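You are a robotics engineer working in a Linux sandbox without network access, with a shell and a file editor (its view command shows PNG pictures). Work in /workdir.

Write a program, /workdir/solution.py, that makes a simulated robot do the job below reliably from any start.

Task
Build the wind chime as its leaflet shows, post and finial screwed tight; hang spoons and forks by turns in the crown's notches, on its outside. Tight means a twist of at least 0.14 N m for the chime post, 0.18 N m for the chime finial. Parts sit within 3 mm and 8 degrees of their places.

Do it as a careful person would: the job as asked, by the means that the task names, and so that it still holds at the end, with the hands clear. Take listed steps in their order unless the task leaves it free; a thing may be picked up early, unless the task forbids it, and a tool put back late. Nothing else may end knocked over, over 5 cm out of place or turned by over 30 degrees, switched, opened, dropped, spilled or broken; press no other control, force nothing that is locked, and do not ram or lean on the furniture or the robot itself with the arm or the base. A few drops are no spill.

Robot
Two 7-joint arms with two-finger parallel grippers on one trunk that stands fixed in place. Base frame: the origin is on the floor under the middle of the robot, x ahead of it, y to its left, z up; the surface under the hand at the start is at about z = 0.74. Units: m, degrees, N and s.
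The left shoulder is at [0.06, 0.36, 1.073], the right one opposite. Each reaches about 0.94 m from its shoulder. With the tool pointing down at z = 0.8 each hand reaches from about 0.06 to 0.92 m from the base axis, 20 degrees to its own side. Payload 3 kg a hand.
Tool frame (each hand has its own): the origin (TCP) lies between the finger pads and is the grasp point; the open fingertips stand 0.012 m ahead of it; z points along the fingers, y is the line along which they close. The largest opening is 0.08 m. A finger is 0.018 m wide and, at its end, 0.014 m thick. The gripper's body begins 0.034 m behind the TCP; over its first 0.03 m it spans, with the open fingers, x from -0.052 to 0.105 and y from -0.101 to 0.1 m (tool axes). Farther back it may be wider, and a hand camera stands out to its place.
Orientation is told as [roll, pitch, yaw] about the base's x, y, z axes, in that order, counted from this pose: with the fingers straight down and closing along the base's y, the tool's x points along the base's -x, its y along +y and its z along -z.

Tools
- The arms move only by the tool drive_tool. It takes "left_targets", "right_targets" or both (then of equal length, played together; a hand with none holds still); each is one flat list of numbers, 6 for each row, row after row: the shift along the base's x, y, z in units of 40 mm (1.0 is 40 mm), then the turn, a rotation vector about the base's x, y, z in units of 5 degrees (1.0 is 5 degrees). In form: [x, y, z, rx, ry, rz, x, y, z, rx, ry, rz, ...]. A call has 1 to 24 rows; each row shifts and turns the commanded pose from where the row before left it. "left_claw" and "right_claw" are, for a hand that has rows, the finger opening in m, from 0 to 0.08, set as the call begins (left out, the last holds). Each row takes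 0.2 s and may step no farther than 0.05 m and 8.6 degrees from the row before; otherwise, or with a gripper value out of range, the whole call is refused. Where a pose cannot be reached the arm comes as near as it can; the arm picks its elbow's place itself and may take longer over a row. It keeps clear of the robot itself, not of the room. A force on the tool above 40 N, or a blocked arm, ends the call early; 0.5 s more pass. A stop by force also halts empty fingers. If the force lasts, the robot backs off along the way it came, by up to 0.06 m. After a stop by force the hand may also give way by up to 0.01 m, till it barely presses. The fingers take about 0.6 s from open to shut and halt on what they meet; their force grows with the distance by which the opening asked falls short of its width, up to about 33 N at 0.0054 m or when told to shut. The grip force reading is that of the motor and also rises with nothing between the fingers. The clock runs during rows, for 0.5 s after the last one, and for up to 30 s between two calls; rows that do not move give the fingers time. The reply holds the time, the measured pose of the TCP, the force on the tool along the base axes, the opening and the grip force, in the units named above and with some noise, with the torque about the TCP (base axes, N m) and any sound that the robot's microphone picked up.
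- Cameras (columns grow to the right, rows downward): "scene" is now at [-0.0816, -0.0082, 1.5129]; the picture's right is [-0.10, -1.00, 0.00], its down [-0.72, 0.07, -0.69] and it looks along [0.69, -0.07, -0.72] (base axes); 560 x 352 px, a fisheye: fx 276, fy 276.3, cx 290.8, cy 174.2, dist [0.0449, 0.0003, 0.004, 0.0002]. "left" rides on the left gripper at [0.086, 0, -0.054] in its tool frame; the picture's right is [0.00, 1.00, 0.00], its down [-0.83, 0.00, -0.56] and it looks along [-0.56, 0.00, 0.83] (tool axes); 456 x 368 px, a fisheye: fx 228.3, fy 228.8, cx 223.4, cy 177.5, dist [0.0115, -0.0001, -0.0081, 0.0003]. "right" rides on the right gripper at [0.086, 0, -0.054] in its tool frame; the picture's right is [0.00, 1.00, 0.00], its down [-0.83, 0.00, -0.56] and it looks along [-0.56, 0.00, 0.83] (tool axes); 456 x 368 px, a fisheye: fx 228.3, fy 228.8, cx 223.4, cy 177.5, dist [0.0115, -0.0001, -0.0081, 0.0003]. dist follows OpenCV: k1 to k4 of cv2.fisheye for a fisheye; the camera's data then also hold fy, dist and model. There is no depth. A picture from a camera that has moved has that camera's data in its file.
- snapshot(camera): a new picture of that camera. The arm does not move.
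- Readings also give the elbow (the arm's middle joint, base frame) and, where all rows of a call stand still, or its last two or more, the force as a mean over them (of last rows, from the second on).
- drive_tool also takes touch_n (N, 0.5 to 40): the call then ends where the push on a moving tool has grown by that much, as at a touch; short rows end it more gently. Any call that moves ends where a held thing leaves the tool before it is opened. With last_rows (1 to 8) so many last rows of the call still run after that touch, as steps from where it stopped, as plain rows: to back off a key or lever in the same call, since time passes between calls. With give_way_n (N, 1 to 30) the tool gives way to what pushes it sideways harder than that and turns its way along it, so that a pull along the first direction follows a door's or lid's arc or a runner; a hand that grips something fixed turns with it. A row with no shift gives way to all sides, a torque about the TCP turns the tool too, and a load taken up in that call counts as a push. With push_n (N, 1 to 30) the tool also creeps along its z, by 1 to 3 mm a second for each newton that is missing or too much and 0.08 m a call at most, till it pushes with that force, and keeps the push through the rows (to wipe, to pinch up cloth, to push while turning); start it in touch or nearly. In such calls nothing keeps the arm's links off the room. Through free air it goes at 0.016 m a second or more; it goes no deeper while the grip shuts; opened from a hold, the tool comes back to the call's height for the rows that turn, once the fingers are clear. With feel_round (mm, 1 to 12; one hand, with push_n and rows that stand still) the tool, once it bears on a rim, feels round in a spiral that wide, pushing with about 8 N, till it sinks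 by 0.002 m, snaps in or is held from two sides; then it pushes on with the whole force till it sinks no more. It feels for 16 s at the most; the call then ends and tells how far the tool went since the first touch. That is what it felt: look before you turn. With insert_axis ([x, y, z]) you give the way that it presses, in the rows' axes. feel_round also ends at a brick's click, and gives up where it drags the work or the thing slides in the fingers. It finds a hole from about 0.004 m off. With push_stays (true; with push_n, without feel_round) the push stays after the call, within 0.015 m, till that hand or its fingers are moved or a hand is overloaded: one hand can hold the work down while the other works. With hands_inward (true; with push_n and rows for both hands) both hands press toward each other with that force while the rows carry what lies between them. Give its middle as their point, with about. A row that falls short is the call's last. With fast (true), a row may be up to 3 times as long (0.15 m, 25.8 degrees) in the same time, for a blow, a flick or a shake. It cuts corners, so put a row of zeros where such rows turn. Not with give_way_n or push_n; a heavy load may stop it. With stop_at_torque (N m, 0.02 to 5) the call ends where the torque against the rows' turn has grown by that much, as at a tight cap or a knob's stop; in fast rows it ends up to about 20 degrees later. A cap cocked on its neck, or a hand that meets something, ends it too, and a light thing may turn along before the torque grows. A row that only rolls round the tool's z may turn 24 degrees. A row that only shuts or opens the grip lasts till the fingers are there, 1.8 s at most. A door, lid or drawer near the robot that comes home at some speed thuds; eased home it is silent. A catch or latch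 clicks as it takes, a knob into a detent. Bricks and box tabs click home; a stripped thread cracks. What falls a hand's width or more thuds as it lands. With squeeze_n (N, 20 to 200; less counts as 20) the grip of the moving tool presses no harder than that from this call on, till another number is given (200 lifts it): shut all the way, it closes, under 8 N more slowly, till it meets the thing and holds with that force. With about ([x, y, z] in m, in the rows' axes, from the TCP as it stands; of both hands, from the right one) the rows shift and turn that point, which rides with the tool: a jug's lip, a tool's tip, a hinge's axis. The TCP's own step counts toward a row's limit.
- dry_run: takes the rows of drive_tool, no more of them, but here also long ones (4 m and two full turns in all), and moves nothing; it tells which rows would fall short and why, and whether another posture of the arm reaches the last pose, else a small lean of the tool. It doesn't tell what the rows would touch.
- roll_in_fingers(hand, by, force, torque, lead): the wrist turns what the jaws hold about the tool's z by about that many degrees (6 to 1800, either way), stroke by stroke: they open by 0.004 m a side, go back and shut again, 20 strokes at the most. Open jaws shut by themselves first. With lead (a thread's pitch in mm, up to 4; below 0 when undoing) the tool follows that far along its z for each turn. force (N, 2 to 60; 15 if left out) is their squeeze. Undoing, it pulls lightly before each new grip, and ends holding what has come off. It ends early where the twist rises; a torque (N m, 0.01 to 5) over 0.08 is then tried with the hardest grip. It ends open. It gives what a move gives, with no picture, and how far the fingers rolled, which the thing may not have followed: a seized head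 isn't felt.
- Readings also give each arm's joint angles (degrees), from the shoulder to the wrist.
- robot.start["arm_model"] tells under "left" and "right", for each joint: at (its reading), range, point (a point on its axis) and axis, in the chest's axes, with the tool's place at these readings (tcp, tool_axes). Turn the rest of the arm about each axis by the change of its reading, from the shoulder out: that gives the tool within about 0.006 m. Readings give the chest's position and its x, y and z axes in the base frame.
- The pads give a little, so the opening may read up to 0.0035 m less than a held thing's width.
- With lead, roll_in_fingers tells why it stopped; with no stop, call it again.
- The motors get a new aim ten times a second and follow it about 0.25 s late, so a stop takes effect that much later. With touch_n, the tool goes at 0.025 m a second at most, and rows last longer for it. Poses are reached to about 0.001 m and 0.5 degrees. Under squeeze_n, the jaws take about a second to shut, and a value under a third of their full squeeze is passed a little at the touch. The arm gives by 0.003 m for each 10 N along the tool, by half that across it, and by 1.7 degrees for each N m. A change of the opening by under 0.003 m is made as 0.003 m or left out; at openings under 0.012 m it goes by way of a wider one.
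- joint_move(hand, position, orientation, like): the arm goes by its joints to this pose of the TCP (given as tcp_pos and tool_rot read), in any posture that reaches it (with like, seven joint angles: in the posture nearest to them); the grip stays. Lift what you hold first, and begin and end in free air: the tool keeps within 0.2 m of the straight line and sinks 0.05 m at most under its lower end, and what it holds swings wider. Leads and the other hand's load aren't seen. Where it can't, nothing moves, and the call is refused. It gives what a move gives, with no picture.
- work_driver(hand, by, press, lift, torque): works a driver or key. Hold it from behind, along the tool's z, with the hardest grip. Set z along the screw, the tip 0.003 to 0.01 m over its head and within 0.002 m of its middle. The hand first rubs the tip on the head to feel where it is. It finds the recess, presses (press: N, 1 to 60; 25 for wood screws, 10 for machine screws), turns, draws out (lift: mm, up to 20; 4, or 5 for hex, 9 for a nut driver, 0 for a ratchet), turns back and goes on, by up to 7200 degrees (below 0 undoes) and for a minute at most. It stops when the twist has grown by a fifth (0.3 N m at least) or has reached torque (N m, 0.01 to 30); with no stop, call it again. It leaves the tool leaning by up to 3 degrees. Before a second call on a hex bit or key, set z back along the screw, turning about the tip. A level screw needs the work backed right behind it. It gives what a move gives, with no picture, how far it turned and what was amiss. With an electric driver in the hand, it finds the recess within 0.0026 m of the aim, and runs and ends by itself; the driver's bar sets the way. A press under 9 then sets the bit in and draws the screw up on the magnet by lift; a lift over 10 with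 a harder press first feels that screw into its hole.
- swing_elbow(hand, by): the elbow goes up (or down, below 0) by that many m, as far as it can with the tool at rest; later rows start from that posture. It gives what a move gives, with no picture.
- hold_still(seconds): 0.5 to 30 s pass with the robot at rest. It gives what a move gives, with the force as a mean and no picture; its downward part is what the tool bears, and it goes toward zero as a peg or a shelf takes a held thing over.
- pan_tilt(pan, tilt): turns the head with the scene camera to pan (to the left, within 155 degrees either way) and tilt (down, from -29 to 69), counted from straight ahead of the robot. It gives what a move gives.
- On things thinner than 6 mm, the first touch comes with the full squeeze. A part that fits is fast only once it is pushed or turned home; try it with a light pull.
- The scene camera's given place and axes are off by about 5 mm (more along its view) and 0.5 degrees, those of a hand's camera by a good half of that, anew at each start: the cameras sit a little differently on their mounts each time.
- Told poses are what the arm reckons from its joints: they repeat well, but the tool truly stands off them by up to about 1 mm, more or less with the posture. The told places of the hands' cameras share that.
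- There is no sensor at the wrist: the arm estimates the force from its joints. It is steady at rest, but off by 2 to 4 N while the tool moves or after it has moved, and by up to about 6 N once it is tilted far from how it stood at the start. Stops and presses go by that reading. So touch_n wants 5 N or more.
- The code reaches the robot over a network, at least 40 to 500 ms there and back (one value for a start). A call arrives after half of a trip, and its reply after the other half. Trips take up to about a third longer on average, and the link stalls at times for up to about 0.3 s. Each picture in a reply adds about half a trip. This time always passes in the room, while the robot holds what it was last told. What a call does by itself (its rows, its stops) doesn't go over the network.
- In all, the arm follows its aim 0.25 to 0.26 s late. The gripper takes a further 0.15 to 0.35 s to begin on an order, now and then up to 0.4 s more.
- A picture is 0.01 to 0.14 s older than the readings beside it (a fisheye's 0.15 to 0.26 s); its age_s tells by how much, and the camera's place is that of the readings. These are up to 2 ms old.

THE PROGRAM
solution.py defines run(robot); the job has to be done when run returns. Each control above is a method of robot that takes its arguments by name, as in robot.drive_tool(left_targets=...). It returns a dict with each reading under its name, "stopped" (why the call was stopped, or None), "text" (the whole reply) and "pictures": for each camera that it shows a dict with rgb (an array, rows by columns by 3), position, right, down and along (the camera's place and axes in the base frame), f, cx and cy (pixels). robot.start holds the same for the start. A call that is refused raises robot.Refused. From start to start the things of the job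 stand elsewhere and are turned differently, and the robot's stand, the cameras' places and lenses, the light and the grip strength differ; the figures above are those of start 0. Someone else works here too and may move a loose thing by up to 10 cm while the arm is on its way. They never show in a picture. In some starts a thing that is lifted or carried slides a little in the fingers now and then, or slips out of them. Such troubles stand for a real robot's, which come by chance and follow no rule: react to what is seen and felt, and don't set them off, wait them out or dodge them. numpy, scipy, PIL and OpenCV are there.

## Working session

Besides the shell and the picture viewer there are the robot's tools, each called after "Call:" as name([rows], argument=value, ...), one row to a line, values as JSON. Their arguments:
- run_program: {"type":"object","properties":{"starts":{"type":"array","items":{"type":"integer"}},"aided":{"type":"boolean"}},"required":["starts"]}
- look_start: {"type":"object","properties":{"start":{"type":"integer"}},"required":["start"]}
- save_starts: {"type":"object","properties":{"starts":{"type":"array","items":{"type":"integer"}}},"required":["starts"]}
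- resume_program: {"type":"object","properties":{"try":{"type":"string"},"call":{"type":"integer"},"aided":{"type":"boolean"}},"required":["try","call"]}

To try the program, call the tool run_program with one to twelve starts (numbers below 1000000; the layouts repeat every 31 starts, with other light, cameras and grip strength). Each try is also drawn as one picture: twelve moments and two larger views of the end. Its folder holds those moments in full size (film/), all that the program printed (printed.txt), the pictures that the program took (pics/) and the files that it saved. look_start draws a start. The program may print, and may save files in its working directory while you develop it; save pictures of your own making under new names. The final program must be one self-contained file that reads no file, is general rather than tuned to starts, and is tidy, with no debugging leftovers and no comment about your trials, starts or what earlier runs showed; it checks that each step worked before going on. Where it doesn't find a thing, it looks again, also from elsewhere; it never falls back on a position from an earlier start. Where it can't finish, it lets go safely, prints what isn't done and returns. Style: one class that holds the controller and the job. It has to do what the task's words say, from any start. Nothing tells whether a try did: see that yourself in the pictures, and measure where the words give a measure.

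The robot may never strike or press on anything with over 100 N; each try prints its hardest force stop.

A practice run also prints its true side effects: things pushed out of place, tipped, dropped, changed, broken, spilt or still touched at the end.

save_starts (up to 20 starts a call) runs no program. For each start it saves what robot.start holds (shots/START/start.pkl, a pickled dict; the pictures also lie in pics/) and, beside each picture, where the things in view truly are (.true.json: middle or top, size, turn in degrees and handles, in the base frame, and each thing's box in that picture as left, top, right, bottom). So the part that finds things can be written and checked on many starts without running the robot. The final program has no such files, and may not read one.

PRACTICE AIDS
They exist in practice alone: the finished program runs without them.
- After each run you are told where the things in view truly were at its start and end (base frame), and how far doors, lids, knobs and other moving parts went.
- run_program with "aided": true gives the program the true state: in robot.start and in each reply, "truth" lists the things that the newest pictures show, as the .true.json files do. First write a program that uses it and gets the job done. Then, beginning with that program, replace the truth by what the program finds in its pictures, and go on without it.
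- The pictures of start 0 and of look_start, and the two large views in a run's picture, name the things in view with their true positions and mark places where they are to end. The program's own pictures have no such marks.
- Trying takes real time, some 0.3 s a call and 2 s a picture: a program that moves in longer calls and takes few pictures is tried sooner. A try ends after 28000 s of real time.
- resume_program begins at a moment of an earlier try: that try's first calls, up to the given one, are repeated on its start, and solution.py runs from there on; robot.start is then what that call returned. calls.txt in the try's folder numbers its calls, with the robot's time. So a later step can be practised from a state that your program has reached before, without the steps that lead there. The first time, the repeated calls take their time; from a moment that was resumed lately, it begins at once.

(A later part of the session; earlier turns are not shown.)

Call:
run_program(starts=[85,86,87,88,89,90,91,92,93,94], aided=true)

```text
start 85: the program ran to its end; ended at 1563 s after 857 calls; force stops 0; side effects: none; picture: runs/044_start85/film.png
truly, at the start (base frame, m): chime foot middle [0.695, -0.183, 0.757], turned -55.0 degrees; clapper disc middle [0.639, 0.274, 0.748], turned 9.0 degrees; copper tube middle [0.775, 0.165, 0.783], turned -90.0 degrees; chime bead middle [0.712, 0.189, 0.758], turned 20.0 degrees; copper crown middle [0.8, 0.04, 0.757], turned -90.0 degrees; chime bead middle [0.562, 0.112, 0.75], turned 158.0 degrees; chime dome middle [0.596, 0.051, 0.761], turned 95.0 degrees; chime spoon middle [0.712, -0.338, 0.831], turned -101.0 degrees; chime fork middle [0.785, -0.382, 0.831], turned -101.0 degrees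; chime spoon middle [0.701, -0.391, 0.831], turned -101.0 degrees; chime fork middle [0.774, -0.434, 0.831], turned -101.0 degrees; chime spoon middle [0.69, -0.444, 0.831], turned -101.0 degrees; chime fork middle [0.763, -0.487, 0.831], turned -101.0 degrees; chime spoon middle [0.68, -0.497, 0.831], turned -101.0 degrees; chime fork middle [0.752, -0.54, 0.831], turned -101.0 degrees; chime post middle [0.845, 0.165, 0.864], turned -90.0 degrees
truly, at the end (base frame, m): chime foot middle [0.613, -0.13, 0.757], turned -99.0 degrees; clapper disc middle [0.614, -0.13, 0.82], turned -94.0 degrees; copper tube middle [0.613, -0.13, 0.863], turned -167.0 degrees; chime bead middle [0.614, -0.13, 0.908], turned -27.0 degrees; copper crown middle [0.614, -0.13, 0.928], turned -109.0 degrees; chime bead middle [0.613, -0.13, 0.947], turned -85.0 degrees; chime dome middle [0.649, -0.091, 0.938], turned 83.0 degrees; chime spoon middle [0.712, -0.338, 0.831], turned -101.0 degrees; chime fork middle [0.785, -0.382, 0.831], turned -101.0 degrees; chime spoon middle [0.701, -0.391, 0.831], turned -101.0 degrees; chime fork middle [0.774, -0.434, 0.831], turned -101.0 degrees; chime spoon middle [0.69, -0.444, 0.831], turned -101.0 degrees; chime fork middle [0.763, -0.487, 0.831], turned -101.0 degrees; chime spoon middle [0.68, -0.497, 0.831], turned -101.0 degrees; chime fork middle [0.752, -0.54, 0.831], turned -101.0 degrees; chime post middle [0.613, -0.13, 0.878], turned -157.0 degrees
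Trouble: the tube has turned in the fingers
Trouble: the bead 2 has turned in the fingers
Trouble: the dome has turned in the fingers
Trouble: the dome is out of reach
Trouble: the dome is out of reach
Trouble: the dome is out of reach
Trouble: the dome is out of reach
Trouble: the dome is out of reach
Trouble: the dome is out of reach
Not done: dome

END cpu 86

start 86: the program ran to its end; ended at 2179 s after 808 calls; force stops 0; side effects: chime spoon0 on the floor; picture: runs/044_start86/film.png
truly, at the start (base frame, m): chime foot middle [0.788, -0.085, 0.757], turned 127.0 degrees; clapper disc middle [0.691, 0.221, 0.756], turned -143.0 degrees; copper tube middle [0.825, 0.265, 0.783], turned -90.0 degrees; chime bead middle [0.764, 0.361, 0.75], turned 59.0 degrees; copper crown middle [0.85, 0.14, 0.757], turned -90.0 degrees; chime bead middle [0.666, 0.127, 0.758], turned -116.0 degrees; chime dome middle [0.692, 0.382, 0.753], turned 150.0 degrees; chime spoon middle [0.671, -0.266, 0.831], turned -74.0 degrees; chime fork middle [0.755, -0.27, 0.831], turned -74.0 degrees; chime spoon middle [0.686, -0.317, 0.831], turned -74.0 degrees; chime fork middle [0.771, -0.322, 0.831], turned -74.0 degrees; chime spoon middle [0.701, -0.369, 0.831], turned -74.0 degrees; chime fork middle [0.786, -0.373, 0.831], turned -74.0 degrees; chime spoon middle [0.716, -0.421, 0.831], turned -74.0 degrees; chime fork middle [0.801, -0.425, 0.831], turned -74.0 degrees; chime post middle [0.895, 0.265, 0.864], turned -90.0 degrees
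truly, at the end (base frame, m): chime foot middle [0.637, -0.038, 0.757], turned 81.0 degrees; clapper disc middle [0.637, -0.037, 0.82], turned 138.0 degrees; copper tube middle [0.637, -0.039, 0.863], turned -178.0 degrees; chime bead middle [0.637, -0.038, 0.908], turned 48.0 degrees; copper crown middle [0.637, -0.038, 0.927], turned -103.0 degrees; chime bead middle [0.637, -0.038, 0.946], turned 3.0 degrees; chime dome middle [0.636, -0.038, 0.969], turned 121.0 degrees; chime spoon middle [0.447, -0.011, 0.005], turned -98.0 degrees; chime fork middle [0.755, -0.27, 0.831], turned -74.0 degrees; chime spoon middle [0.686, -0.317, 0.831], turned -74.0 degrees; chime fork middle [0.771, -0.322, 0.831], turned -74.0 degrees; chime spoon middle [0.701, -0.369, 0.831], turned -74.0 degrees; chime fork middle [0.786, -0.373, 0.831], turned -74.0 degrees; chime spoon middle [0.716, -0.421, 0.831], turned -74.0 degrees; chime fork middle [0.801, -0.425, 0.831], turned -74.0 degrees; chime finial middle [0.637, -0.038, 0.998], turned 58.0 degrees
Trouble: the post misses its thread
Trouble: the post misses its thread
Trouble: the post misses its thread
Trouble: the post misses its thread
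Trouble: the post misses its thread
Trouble: the post misses its thread
Trouble: the spoon 1 has turned in the fingers
Trouble: the left hand misses the spoon 1
Trouble: the left hand misses the spoon 1
Trouble: the left hand misses the spoon 1
Trouble: the left hand misses the spoon 1
Trouble: the left hand misses the spoon 1
Not done: spoon 1

END cpu 182

start 87: the program ran to its end; ended at 1983 s after 898 calls; force stops 0; side effects: none; picture: runs/044_start87/film.png
truly, at the start (base frame, m): chime foot middle [0.824, -0.085, 0.757], turned -128.0 degrees; clapper disc middle [0.6, 0.336, 0.753], turned 51.0 degrees; copper tube middle [0.775, 0.265, 0.783], turned -90.0 degrees; chime bead middle [0.691, 0.367, 0.75], turned -118.0 degrees; copper crown middle [0.8, 0.14, 0.757], turned -90.0 degrees; chime bead middle [0.6, 0.234, 0.758], turned 2.0 degrees; chime dome middle [0.677, 0.189, 0.761], turned -8.0 degrees; chime spoon middle [0.663, -0.264, 0.831], turned -91.0 degrees; chime fork middle [0.742, -0.293, 0.831], turned -91.0 degrees; chime spoon middle [0.662, -0.318, 0.831], turned -91.0 degrees; chime fork middle [0.741, -0.347, 0.831], turned -91.0 degrees; chime spoon middle [0.661, -0.372, 0.831], turned -91.0 degrees; chime fork middle [0.741, -0.401, 0.831], turned -91.0 degrees; chime spoon middle [0.66, -0.426, 0.831], turned -91.0 degrees; chime fork middle [0.74, -0.455, 0.831], turned -91.0 degrees; chime post middle [0.845, 0.265, 0.864], turned -90.0 degrees
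truly, at the end (base frame, m): chime foot middle [0.603, -0.035, 0.757], turned -146.0 degrees; clapper disc middle [0.603, -0.035, 0.82], turned 21.0 degrees; copper tube middle [0.603, -0.035, 0.863], turned -101.0 degrees; copper crown middle [0.603, -0.035, 0.927], turned -104.0 degrees; chime bead middle [0.603, -0.035, 0.908], turned -30.0 degrees; chime dome middle [0.603, -0.035, 0.969], turned -29.0 degrees; chime spoon middle [0.663, -0.264, 0.831], turned -91.0 degrees; chime fork middle [0.742, -0.293, 0.831], turned -91.0 degrees; chime spoon middle [0.662, -0.318, 0.831], turned -91.0 degrees; chime fork middle [0.741, -0.347, 0.831], turned -91.0 degrees; chime spoon middle [0.661, -0.372, 0.831], turned -91.0 degrees; chime fork middle [0.741, -0.401, 0.831], turned -91.0 degrees; chime spoon middle [0.66, -0.426, 0.831], turned -91.0 degrees; chime fork middle [0.74, -0.455, 0.831], turned -91.0 degrees; chime finial middle [0.603, -0.035, 0.998], turned 157.0 degrees; chime parts board middle [0.734, 0.182, 0.752], turned -90.0 degrees
Trouble: the post has turned in the fingers
Trouble: the post is out of reach
Trouble: the post is out of reach
Trouble: the chime is not to be seen
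Trouble: the disc has turned in the fingers
Trouble: the tube is not to be found
Trouble: the bead 2 has turned in the fingers
Trouble: the finial has turned in the fingers

END cpu 88

start 88: the program ran to its end; ended at 1250 s after 534 calls; force stops 0; side effects: none; picture: runs/044_start88/film.png
truly, at the start (base frame, m): chime foot middle [0.827, -0.117, 0.757], turned 28.0 degrees; clapper disc middle [0.568, 0.126, 0.754], turned 71.0 degrees; copper tube middle [0.775, 0.215, 0.783], turned -90.0 degrees; chime bead middle [0.613, 0.31, 0.75], turned 87.0 degrees; copper crown middle [0.8, 0.09, 0.757], turned -90.0 degrees; chime bead middle [0.71, 0.301, 0.75], turned 82.0 degrees; chime dome middle [0.67, 0.065, 0.761], turned -90.0 degrees; chime spoon middle [0.695, -0.305, 0.831], turned -104.0 degrees; chime fork middle [0.766, -0.351, 0.831], turned -104.0 degrees; chime spoon middle [0.682, -0.357, 0.831], turned -104.0 degrees; chime fork middle [0.753, -0.404, 0.831], turned -104.0 degrees; chime spoon middle [0.669, -0.41, 0.831], turned -104.0 degrees; chime fork middle [0.74, -0.456, 0.831], turned -104.0 degrees; chime spoon middle [0.656, -0.462, 0.831], turned -104.0 degrees; chime fork middle [0.727, -0.509, 0.831], turned -104.0 degrees; chime post middle [0.845, 0.215, 0.864], turned -90.0 degrees
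truly, at the end (base frame, m): chime foot middle [0.621, -0.084, 0.757], turned -14.0 degrees; clapper disc middle [0.621, -0.084, 0.82], turned 90.0 degrees; copper tube middle [0.621, -0.084, 0.863], turned 170.0 degrees; chime bead middle [0.613, 0.31, 0.75], turned 87.0 degrees; copper crown middle [0.8, 0.09, 0.757], turned -90.0 degrees; chime bead middle [0.947, -0.108, 0.75], turned -100.0 degrees; chime dome middle [0.67, 0.065, 0.761], turned -90.0 degrees; chime spoon middle [0.695, -0.305, 0.831], turned -104.0 degrees; chime fork middle [0.766, -0.351, 0.831], turned -104.0 degrees; chime spoon middle [0.682, -0.357, 0.831], turned -104.0 degrees; chime fork middle [0.753, -0.404, 0.831], turned -104.0 degrees; chime spoon middle [0.669, -0.41, 0.831], turned -104.0 degrees; chime fork middle [0.74, -0.456, 0.831], turned -104.0 degrees; chime spoon middle [0.656, -0.462, 0.831], turned -104.0 degrees; chime fork middle [0.727, -0.509, 0.831], turned -104.0 degrees; chime post middle [0.621, -0.084, 0.878], turned -155.0 degrees
Trouble: the disc has turned in the fingers
Trouble: the tube has turned in the fingers
Trouble: the bead 1 is out of reach
Trouble: the bead 1 is out of reach
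Trouble: the bead 1 is out of reach
Trouble: the bead 1 is out of reach
Trouble: the bead 1 is out of reach
Trouble: the bead 1 is out of reach
Not done: bead 1

END cpu 55

start 89: the program ran to its end; ended at 1870 s after 749 calls; force stops 0; side effects: chime spoon0 on the floor; picture: runs/044_start89/film.png
truly, at the start (base frame, m): chime foot middle [0.754, -0.06, 0.757], turned 161.0 degrees; clapper disc middle [0.64, 0.245, 0.756], turned -90.0 degrees; copper tube middle [0.775, 0.265, 0.783], turned -90.0 degrees; chime bead middle [0.662, 0.38, 0.75], turned -165.0 degrees; copper crown middle [0.8, 0.14, 0.757], turned -90.0 degrees; chime bead middle [0.566, 0.158, 0.75], turned -105.0 degrees; chime dome middle [0.67, 0.115, 0.761], turned -90.0 degrees; chime spoon middle [0.698, -0.265, 0.831], turned -115.0 degrees; chime fork middle [0.759, -0.324, 0.831], turned -115.0 degrees; chime spoon middle [0.675, -0.314, 0.831], turned -115.0 degrees; chime fork middle [0.736, -0.373, 0.831], turned -115.0 degrees; chime spoon middle [0.653, -0.363, 0.831], turned -115.0 degrees; chime fork middle [0.714, -0.422, 0.831], turned -115.0 degrees; chime spoon middle [0.63, -0.412, 0.831], turned -115.0 degrees; chime fork middle [0.691, -0.471, 0.831], turned -115.0 degrees; chime post middle [0.845, 0.265, 0.864], turned -90.0 degrees
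truly, at the end (base frame, m): chime foot middle [0.631, -0.034, 0.757], turned 117.0 degrees; clapper disc middle [0.631, -0.034, 0.82], turned -177.0 degrees; copper tube middle [0.631, -0.034, 0.863], turned 178.0 degrees; chime bead middle [0.631, -0.034, 0.908], turned 157.0 degrees; copper crown middle [0.631, -0.034, 0.927], turned -104.0 degrees; chime bead middle [0.631, -0.034, 0.946], turned -138.0 degrees; chime dome middle [0.631, -0.034, 0.969], turned -34.0 degrees; chime spoon middle [0.301, 0.057, 0.005], turned -109.0 degrees; chime fork middle [0.759, -0.324, 0.831], turned -115.0 degrees; chime spoon middle [0.675, -0.314, 0.831], turned -115.0 degrees; chime fork middle [0.736, -0.373, 0.831], turned -115.0 degrees; chime spoon middle [0.653, -0.363, 0.831], turned -115.0 degrees; chime fork middle [0.714, -0.422, 0.831], turned -115.0 degrees; chime spoon middle [0.63, -0.412, 0.831], turned -115.0 degrees; chime fork middle [0.691, -0.471, 0.831], turned -115.0 degrees; chime finial middle [0.631, -0.034, 0.998], turned 141.0 degrees
Trouble: the finial has turned in the fingers
Trouble: the spoon 1 has turned in the fingers
Trouble: the left hand misses the spoon 1
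Trouble: the left hand misses the spoon 1
Trouble: the right arm touches something
Trouble: the left hand misses the spoon 1
Trouble: the right arm touches something
Not done: spoon 1

END cpu 71

start 90: the program ran to its end; ended at 1314 s after 559 calls; force stops 0; side effects: none; picture: runs/044_start90/film.png
truly, at the start (base frame, m): chime foot middle [0.739, -0.074, 0.757], turned -112.0 degrees; clapper disc middle [0.616, 0.303, 0.756], turned 30.0 degrees; copper tube middle [0.771, 0.274, 0.783], turned -86.0 degrees; chime bead middle [0.618, 0.207, 0.758], turned -87.0 degrees; copper crown middle [0.803, 0.151, 0.757], turned -86.0 degrees; chime bead middle [0.59, 0.129, 0.758], turned -77.0 degrees; chime dome middle [0.675, 0.118, 0.761], turned -86.0 degrees; chime spoon middle [0.691, -0.246, 0.831], turned -99.0 degrees; chime fork middle [0.765, -0.287, 0.831], turned -99.0 degrees; chime spoon middle [0.682, -0.3, 0.831], turned -99.0 degrees; chime fork middle [0.756, -0.341, 0.831], turned -99.0 degrees; chime spoon middle [0.673, -0.353, 0.831], turned -99.0 degrees; chime fork middle [0.747, -0.394, 0.831], turned -99.0 degrees; chime spoon middle [0.664, -0.406, 0.831], turned -99.0 degrees; chime fork middle [0.738, -0.447, 0.831], turned -99.0 degrees; chime post middle [0.841, 0.279, 0.864], turned -86.0 degrees
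truly, at the end (base frame, m): chime foot middle [0.606, -0.033, 0.757], turned -132.0 degrees; clapper disc middle [0.607, -0.033, 0.82], turned -89.0 degrees; copper tube middle [0.607, -0.034, 0.863], turned -179.0 degrees; chime bead middle [0.607, -0.034, 0.908], turned -110.0 degrees; copper crown middle [0.607, -0.034, 0.927], turned -105.0 degrees; chime dome middle [0.606, -0.033, 0.969], turned -55.0 degrees; chime spoon middle [0.691, -0.246, 0.831], turned -99.0 degrees; chime fork middle [0.765, -0.287, 0.831], turned -99.0 degrees; chime spoon middle [0.682, -0.3, 0.831], turned -99.0 degrees; chime fork middle [0.756, -0.341, 0.831], turned -99.0 degrees; chime spoon middle [0.673, -0.353, 0.831], turned -99.0 degrees; chime fork middle [0.747, -0.394, 0.831], turned -99.0 degrees; chime spoon middle [0.664, -0.406, 0.831], turned -99.0 degrees; chime fork middle [0.738, -0.447, 0.831], turned -99.0 degrees; chime finial middle [0.606, -0.033, 0.998], turned 51.0 degrees; chime parts board middle [0.731, 0.187, 0.752], turned -86.0 degrees

END cpu 46

start 91: the program ran to its end; ended at 2220 s after 997 calls; force stops 0; side effects: chime fork1 is still touched; picture: runs/044_start91/film.png
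truly, at the start (base frame, m): chime foot middle [0.831, -0.165, 0.757], turned 163.0 degrees; clapper disc middle [0.64, 0.145, 0.756], turned -90.0 degrees; copper tube middle [0.775, 0.165, 0.783], turned -90.0 degrees; chime bead middle [0.648, 0.27, 0.75], turned 180.0 degrees; copper crown middle [0.8, 0.04, 0.757], turned -90.0 degrees; chime bead middle [0.597, 0.001, 0.758], turned 74.0 degrees; chime dome middle [0.67, 0.015, 0.761], turned -90.0 degrees; chime spoon middle [0.768, -0.311, 0.831], turned -112.0 degrees; chime fork middle [0.832, -0.367, 0.831], turned -112.0 degrees; chime spoon middle [0.748, -0.361, 0.831], turned -112.0 degrees; chime fork middle [0.811, -0.417, 0.831], turned -112.0 degrees; chime spoon middle [0.727, -0.411, 0.831], turned -112.0 degrees; chime fork middle [0.79, -0.467, 0.831], turned -112.0 degrees; chime spoon middle [0.706, -0.461, 0.831], turned -112.0 degrees; chime fork middle [0.77, -0.517, 0.831], turned -112.0 degrees; chime post middle [0.845, 0.165, 0.864], turned -90.0 degrees
truly, at the end (base frame, m): chime foot middle [0.604, -0.141, 0.757], turned 125.0 degrees; clapper disc middle [0.605, -0.14, 0.82], turned 178.0 degrees; copper tube middle [0.604, -0.141, 0.863], turned -177.0 degrees; chime bead middle [0.604, -0.141, 0.946], turned 150.0 degrees; copper crown middle [0.604, -0.141, 0.927], turned -105.0 degrees; chime bead middle [0.604, -0.141, 0.908], turned 74.0 degrees; chime dome middle [0.605, -0.141, 0.969], turned -60.0 degrees; chime spoon middle [0.57, -0.081, 0.885], turned -149.0 degrees; chime fork middle [0.623, -0.073, 0.885], turned 164.0 degrees; chime spoon middle [0.543, -0.176, 0.884], turned -56.0 degrees; chime fork middle [0.594, -0.364, 1.023], turned 102.0 degrees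; chime spoon middle [0.64, -0.202, 0.884], turned 29.0 degrees; chime fork middle [0.788, -0.469, 0.831], turned -111.0 degrees; chime spoon middle [0.665, -0.106, 0.885], turned 120.0 degrees; chime fork middle [0.768, -0.519, 0.831], turned -111.0 degrees; chime post middle [0.604, -0.141, 0.878], turned -151.0 degrees
Trouble: the fork 1 has turned in the fingers
Trouble: the fork 2 has turned in the fingers
Trouble: the left hand misses the fork 2
Trouble: the right arm touches something
Trouble: the right arm touches something
Trouble: the right arm touches something
Trouble: the right arm touches something
Not done: fork 2

END cpu 100

start 92: the program ran to its end; ended at 1876 s after 785 calls; force stops 0; side effects: none; picture: runs/044_start92/film.png
truly, at the start (base frame, m): chime foot middle [0.8, -0.095, 0.757], turned 173.0 degrees; clapper disc middle [0.599, 0.272, 0.756], turned 167.0 degrees; copper tube middle [0.775, 0.265, 0.783], turned -90.0 degrees; chime bead middle [0.605, 0.14, 0.758], turned 155.0 degrees; copper crown middle [0.8, 0.14, 0.757], turned -90.0 degrees; chime bead middle [0.708, 0.318, 0.75], turned -87.0 degrees; chime dome middle [0.67, 0.115, 0.761], turned -90.0 degrees; chime spoon middle [0.689, -0.25, 0.831], turned -109.0 degrees; chime fork middle [0.756, -0.302, 0.831], turned -109.0 degrees; chime spoon middle [0.672, -0.301, 0.831], turned -109.0 degrees; chime fork middle [0.738, -0.354, 0.831], turned -109.0 degrees; chime spoon middle [0.654, -0.352, 0.831], turned -109.0 degrees; chime fork middle [0.721, -0.405, 0.831], turned -109.0 degrees; chime spoon middle [0.637, -0.403, 0.831], turned -109.0 degrees; chime fork middle [0.704, -0.456, 0.831], turned -109.0 degrees; chime post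 middle [0.845, 0.265, 0.864], turned -90.0 degrees
truly, at the end (base frame, m): chime foot middle [0.627, -0.034, 0.757], turned 149.0 degrees; clapper disc middle [0.627, -0.034, 0.82], turned 48.0 degrees; copper tube middle [0.627, -0.033, 0.863], turned -177.0 degrees; chime bead middle [0.627, -0.034, 0.946], turned 128.0 degrees; copper crown middle [0.627, -0.034, 0.927], turned -103.0 degrees; chime bead middle [0.627, -0.034, 0.908], turned 156.0 degrees; chime dome middle [0.628, -0.034, 0.969], turned -34.0 degrees; chime spoon middle [0.591, 0.026, 0.884], turned -148.0 degrees; chime fork middle [0.756, -0.302, 0.831], turned -109.0 degrees; chime spoon middle [0.677, -0.212, 0.752], turned 8.0 degrees; chime fork middle [0.738, -0.354, 0.831], turned -109.0 degrees; chime spoon middle [0.654, -0.352, 0.831], turned -109.0 degrees; chime fork middle [0.721, -0.405, 0.831], turned -109.0 degrees; chime spoon middle [0.637, -0.403, 0.831], turned -109.0 degrees; chime fork middle [0.704, -0.456, 0.831], turned -109.0 degrees; chime finial middle [0.627, -0.034, 0.998], turned 34.0 degrees
Trouble: the spoon 2 has turned in the fingers
Trouble: the right arm touches something
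Trouble: the right arm touches something
Trouble: the left hand misses the spoon 2
Trouble: the left hand misses the spoon 2
Trouble: the left hand misses the spoon 2
Not done: spoon 2

END cpu 139

start 93: the program ran to its end; ended at 2675 s after 1304 calls; force stops 0; side effects: none; picture: runs/044_start93/film.png
truly, at the start (base frame, m): chime foot middle [0.718, -0.135, 0.757], turned 70.0 degrees; clapper disc middle [0.64, 0.195, 0.756], turned -90.0 degrees; copper tube middle [0.775, 0.215, 0.783], turned -90.0 degrees; chime bead middle [0.646, 0.282, 0.75], turned -10.0 degrees; copper crown middle [0.8, 0.09, 0.757], turned -90.0 degrees; chime bead middle [0.667, 0.327, 0.75], turned 177.0 degrees; chime dome middle [0.67, 0.065, 0.761], turned -90.0 degrees; chime spoon middle [0.702, -0.295, 0.831], turned -85.0 degrees; chime fork middle [0.784, -0.316, 0.831], turned -85.0 degrees; chime spoon middle [0.707, -0.349, 0.831], turned -85.0 degrees; chime fork middle [0.789, -0.37, 0.831], turned -85.0 degrees; chime spoon middle [0.711, -0.403, 0.831], turned -85.0 degrees; chime fork middle [0.794, -0.424, 0.831], turned -85.0 degrees; chime spoon middle [0.716, -0.457, 0.831], turned -85.0 degrees; chime fork middle [0.798, -0.478, 0.831], turned -85.0 degrees; chime post middle [0.845, 0.215, 0.864], turned -90.0 degrees
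truly, at the end (base frame, m): chime foot middle [0.607, -0.08, 0.757], turned 17.0 degrees; clapper disc middle [0.607, -0.081, 0.82], turned -175.0 degrees; copper tube middle [0.607, -0.081, 0.863], turned -175.0 degrees; chime bead middle [0.607, -0.081, 0.908], turned 47.0 degrees; copper crown middle [0.607, -0.081, 0.927], turned -97.0 degrees; chime bead middle [0.608, -0.08, 0.946], turned 156.0 degrees; chime dome middle [0.608, -0.08, 0.969], turned -25.0 degrees; chime spoon middle [0.539, -0.074, 0.884], turned -97.0 degrees; chime fork middle [0.564, -0.027, 0.884], turned -142.0 degrees; chime spoon middle [0.599, -0.148, 0.884], turned -7.0 degrees; chime fork middle [0.712, -0.207, 0.747], turned 13.0 degrees; chime spoon middle [0.677, -0.089, 0.884], turned 83.0 degrees; chime fork middle [0.736, -0.278, 0.81], turned -78.0 degrees; chime spoon middle [0.615, -0.013, 0.884], turned 172.0 degrees; chime fork middle [0.789, -0.075, 0.745], turned 93.0 degrees; chime post middle [0.607, -0.08, 0.878], turned -160.0 degrees
Trouble: the fork 2 has turned in the fingers
Trouble: the right arm touches something
Trouble: the right arm touches something
Trouble: the right arm touches something
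Trouble: the right arm touches something
Trouble: the right arm touches something
Not done: fork 2
Trouble: the fork 3 has turned in the fingers
Trouble: the right arm touches something
Trouble: the right arm touches something
Trouble: the right arm touches something
Trouble: the right arm touches something
Trouble: the right arm touches something
Not done: fork 3
Trouble: the fork 4 has turned in the fingers
Trouble: the fork 4 is out of reach
Not done: fork 4

END cpu 276

start 94: the program ran to its end; ended at 1978 s after 792 calls; force stops 0; side effects: chime spoon1 on the floor; picture: runs/044_start94/film.png
truly, at the start (base frame, m): chime foot middle [0.782, -0.082, 0.757], turned -112.0 degrees; clapper disc middle [0.64, 0.245, 0.756], turned -90.0 degrees; copper tube middle [0.775, 0.265, 0.783], turned -90.0 degrees; chime bead middle [0.601, 0.356, 0.75], turned -62.0 degrees; copper crown middle [0.8, 0.14, 0.757], turned -90.0 degrees; chime bead middle [0.558, 0.167, 0.75], turned -101.0 degrees; chime dome middle [0.67, 0.115, 0.761], turned -90.0 degrees; chime spoon middle [0.66, -0.266, 0.831], turned -84.0 degrees; chime fork middle [0.743, -0.285, 0.831], turned -84.0 degrees; chime spoon middle [0.666, -0.319, 0.831], turned -84.0 degrees; chime fork middle [0.748, -0.339, 0.831], turned -84.0 degrees; chime spoon middle [0.671, -0.373, 0.831], turned -84.0 degrees; chime fork middle [0.754, -0.392, 0.831], turned -84.0 degrees; chime spoon middle [0.677, -0.427, 0.831], turned -84.0 degrees; chime fork middle [0.76, -0.446, 0.831], turned -84.0 degrees; chime post middle [0.845, 0.265, 0.864], turned -90.0 degrees
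truly, at the end (base frame, m): chime foot middle [0.607, -0.032, 0.757], turned -166.0 degrees; clapper disc middle [0.607, -0.032, 0.82], turned -176.0 degrees; copper tube middle [0.607, -0.033, 0.863], turned -175.0 degrees; chime bead middle [0.608, -0.033, 0.946], turned -47.0 degrees; copper crown middle [0.607, -0.033, 0.927], turned -102.0 degrees; chime bead middle [0.607, -0.032, 0.908], turned -134.0 degrees; chime dome middle [0.607, -0.032, 0.969], turned -57.0 degrees; chime spoon middle [0.57, 0.025, 0.884], turned -143.0 degrees; chime fork middle [0.743, -0.285, 0.831], turned -84.0 degrees; chime spoon middle [0.607, 0.005, 0.005], turned -32.0 degrees; chime fork middle [0.748, -0.339, 0.831], turned -84.0 degrees; chime spoon middle [0.671, -0.373, 0.831], turned -84.0 degrees; chime fork middle [0.754, -0.392, 0.831], turned -84.0 degrees; chime spoon middle [0.677, -0.427, 0.831], turned -84.0 degrees; chime fork middle [0.76, -0.446, 0.831], turned -84.0 degrees; chime finial middle [0.607, -0.032, 0.998], turned 20.0 degrees
Trouble: the spoon 2 has turned in the fingers
Trouble: the left hand misses the spoon 2
Trouble: the left hand misses the spoon 2
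Trouble: the left hand misses the spoon 2
Trouble: the left hand misses the spoon 2
Trouble: the left hand misses the spoon 2
Not done: spoon 2

END cpu 268
```

```bash
cd /workdir; ls; wc src/*.py; cat dev/inject.py; cat dev/dr.sh; cat dev/x7.py
```

```text
dev
pics
runs
shots
solution.py
src
src_027
src_030
src_031
src_036
src_043
start0
tmp
    54    149   1310 src/a_head.py
   339   2303  17451 src/b_see.py
   103    867   5895 src/c_shapes.py
   284   1882  14000 src/d_room.py
   475   3089  26877 src/e_robot.py
   884   5173  48066 src/f_job.py
  2139  13463 113599 total

# ======== practice only: let go of what is held somewhere on its way, to try the recovery
_DROP = dict(plan={}, rng=np.random.default_rng(int(abs(_tm.time() * 1000)) % 100000), left=None, name=None)
_drive = WindChime.drive
def _drive2(self, hand, rows, width=None, **options):
    held = self.held.get(hand)
    if held is None or held.get('name') is None:
        return _drive(self, hand, rows, width, **options)
    if _DROP['name'] != held['name'] or _DROP['left'] is None:
        _DROP['name'] = held['name']
        _DROP['left'] = _DROP['plan'].pop(held['name'], 1e9)
    steps = np.cumsum(np.linalg.norm(np.array(rows)[:, :3], axis=1))
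    if steps[-1] < _DROP['left'] or 'touch_n' in options:
        _DROP['left'] -= steps[-1]
        return _drive(self, hand, rows, width, **options)
    k = int(np.searchsorted(steps, _DROP['left']))
    _DROP['left'] = None
    _drive(self, hand, list(rows[:k + 1]), width)
    print('INJECT', held['name'], self.pose(hand)[0])
    self.reading = self.robot.drive_tool(**{hand + '_targets': [0] * 18, hand + '_claw': min(self.width(hand) + 0.012, 0.08)})
    return _drive(self, hand, [[0] * 6] * 2)
WindChime.drive = _drive2
#!/bin/bash
for s in "$@"; do echo "== $s"; grep "INJECT\|  fallen\|Trouble\|Not done\|  passed\| put_down right\|  hung" /workdir/runs/$s/log.txt | sed 's/np.float64//g; s/\([0-9]\.[0-9][0-9][0-9]\)[0-9]*/\1/g; s/Trouble: the//; s/ slipped out of the fingers/ SLIP/' | awk '/hung/{if($NF>0.42)print "HUNG";next} /SLIP/{next} {print}' | sed 's/(\(-\?[0-9]*\)\.[0-9]*)/\1/g' | awk '/INJECT/{printf "\n%s",$0; n=0; next} {if(n++<'${N:-6}')printf " |%s",$0}' | sed 's/  */ /g; s/INJECT //' ; echo; done
def _script(c):
    rng = _DROP['rng']; parts = rng.uniform() < _PARTS
    steps = [(None, c.survey), (None, c.place_foot), ('post', c.fit_post)] + [(n, lambda n=n: c.stack_part(n)) for n in list(STACK)[:-1]] + [('finial', c.fit_finial), (None, c.count_notches)]
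    for name, s in steps:
        if parts and name and rng.uniform() < {'post': .25, 'finial': 1}.get(name, .5): _DROP['plan'][name] = rng.uniform(0.03, 0.7 if name != 'finial' else 0.9)
        ok = c.attempt(s); _DROP['plan'].clear(); _DROP['left'] = None
        if not ok: print('Not done:', name); c.attempt(c.leave_off); return
    if parts: return
    for k, name in enumerate(SLOTS):
        if rng.uniform() < 0.6: _DROP['plan'][name] = rng.uniform(0.02, 0.6)
        ok = _try(c, c.hang, name, n=6); _DROP['plan'].clear(); _DROP['left'] = None
        if not ok:
            c.lost.clear(); print('Not done:', name)
            if c.held: break
            c.recover()
    c.park('right')
```

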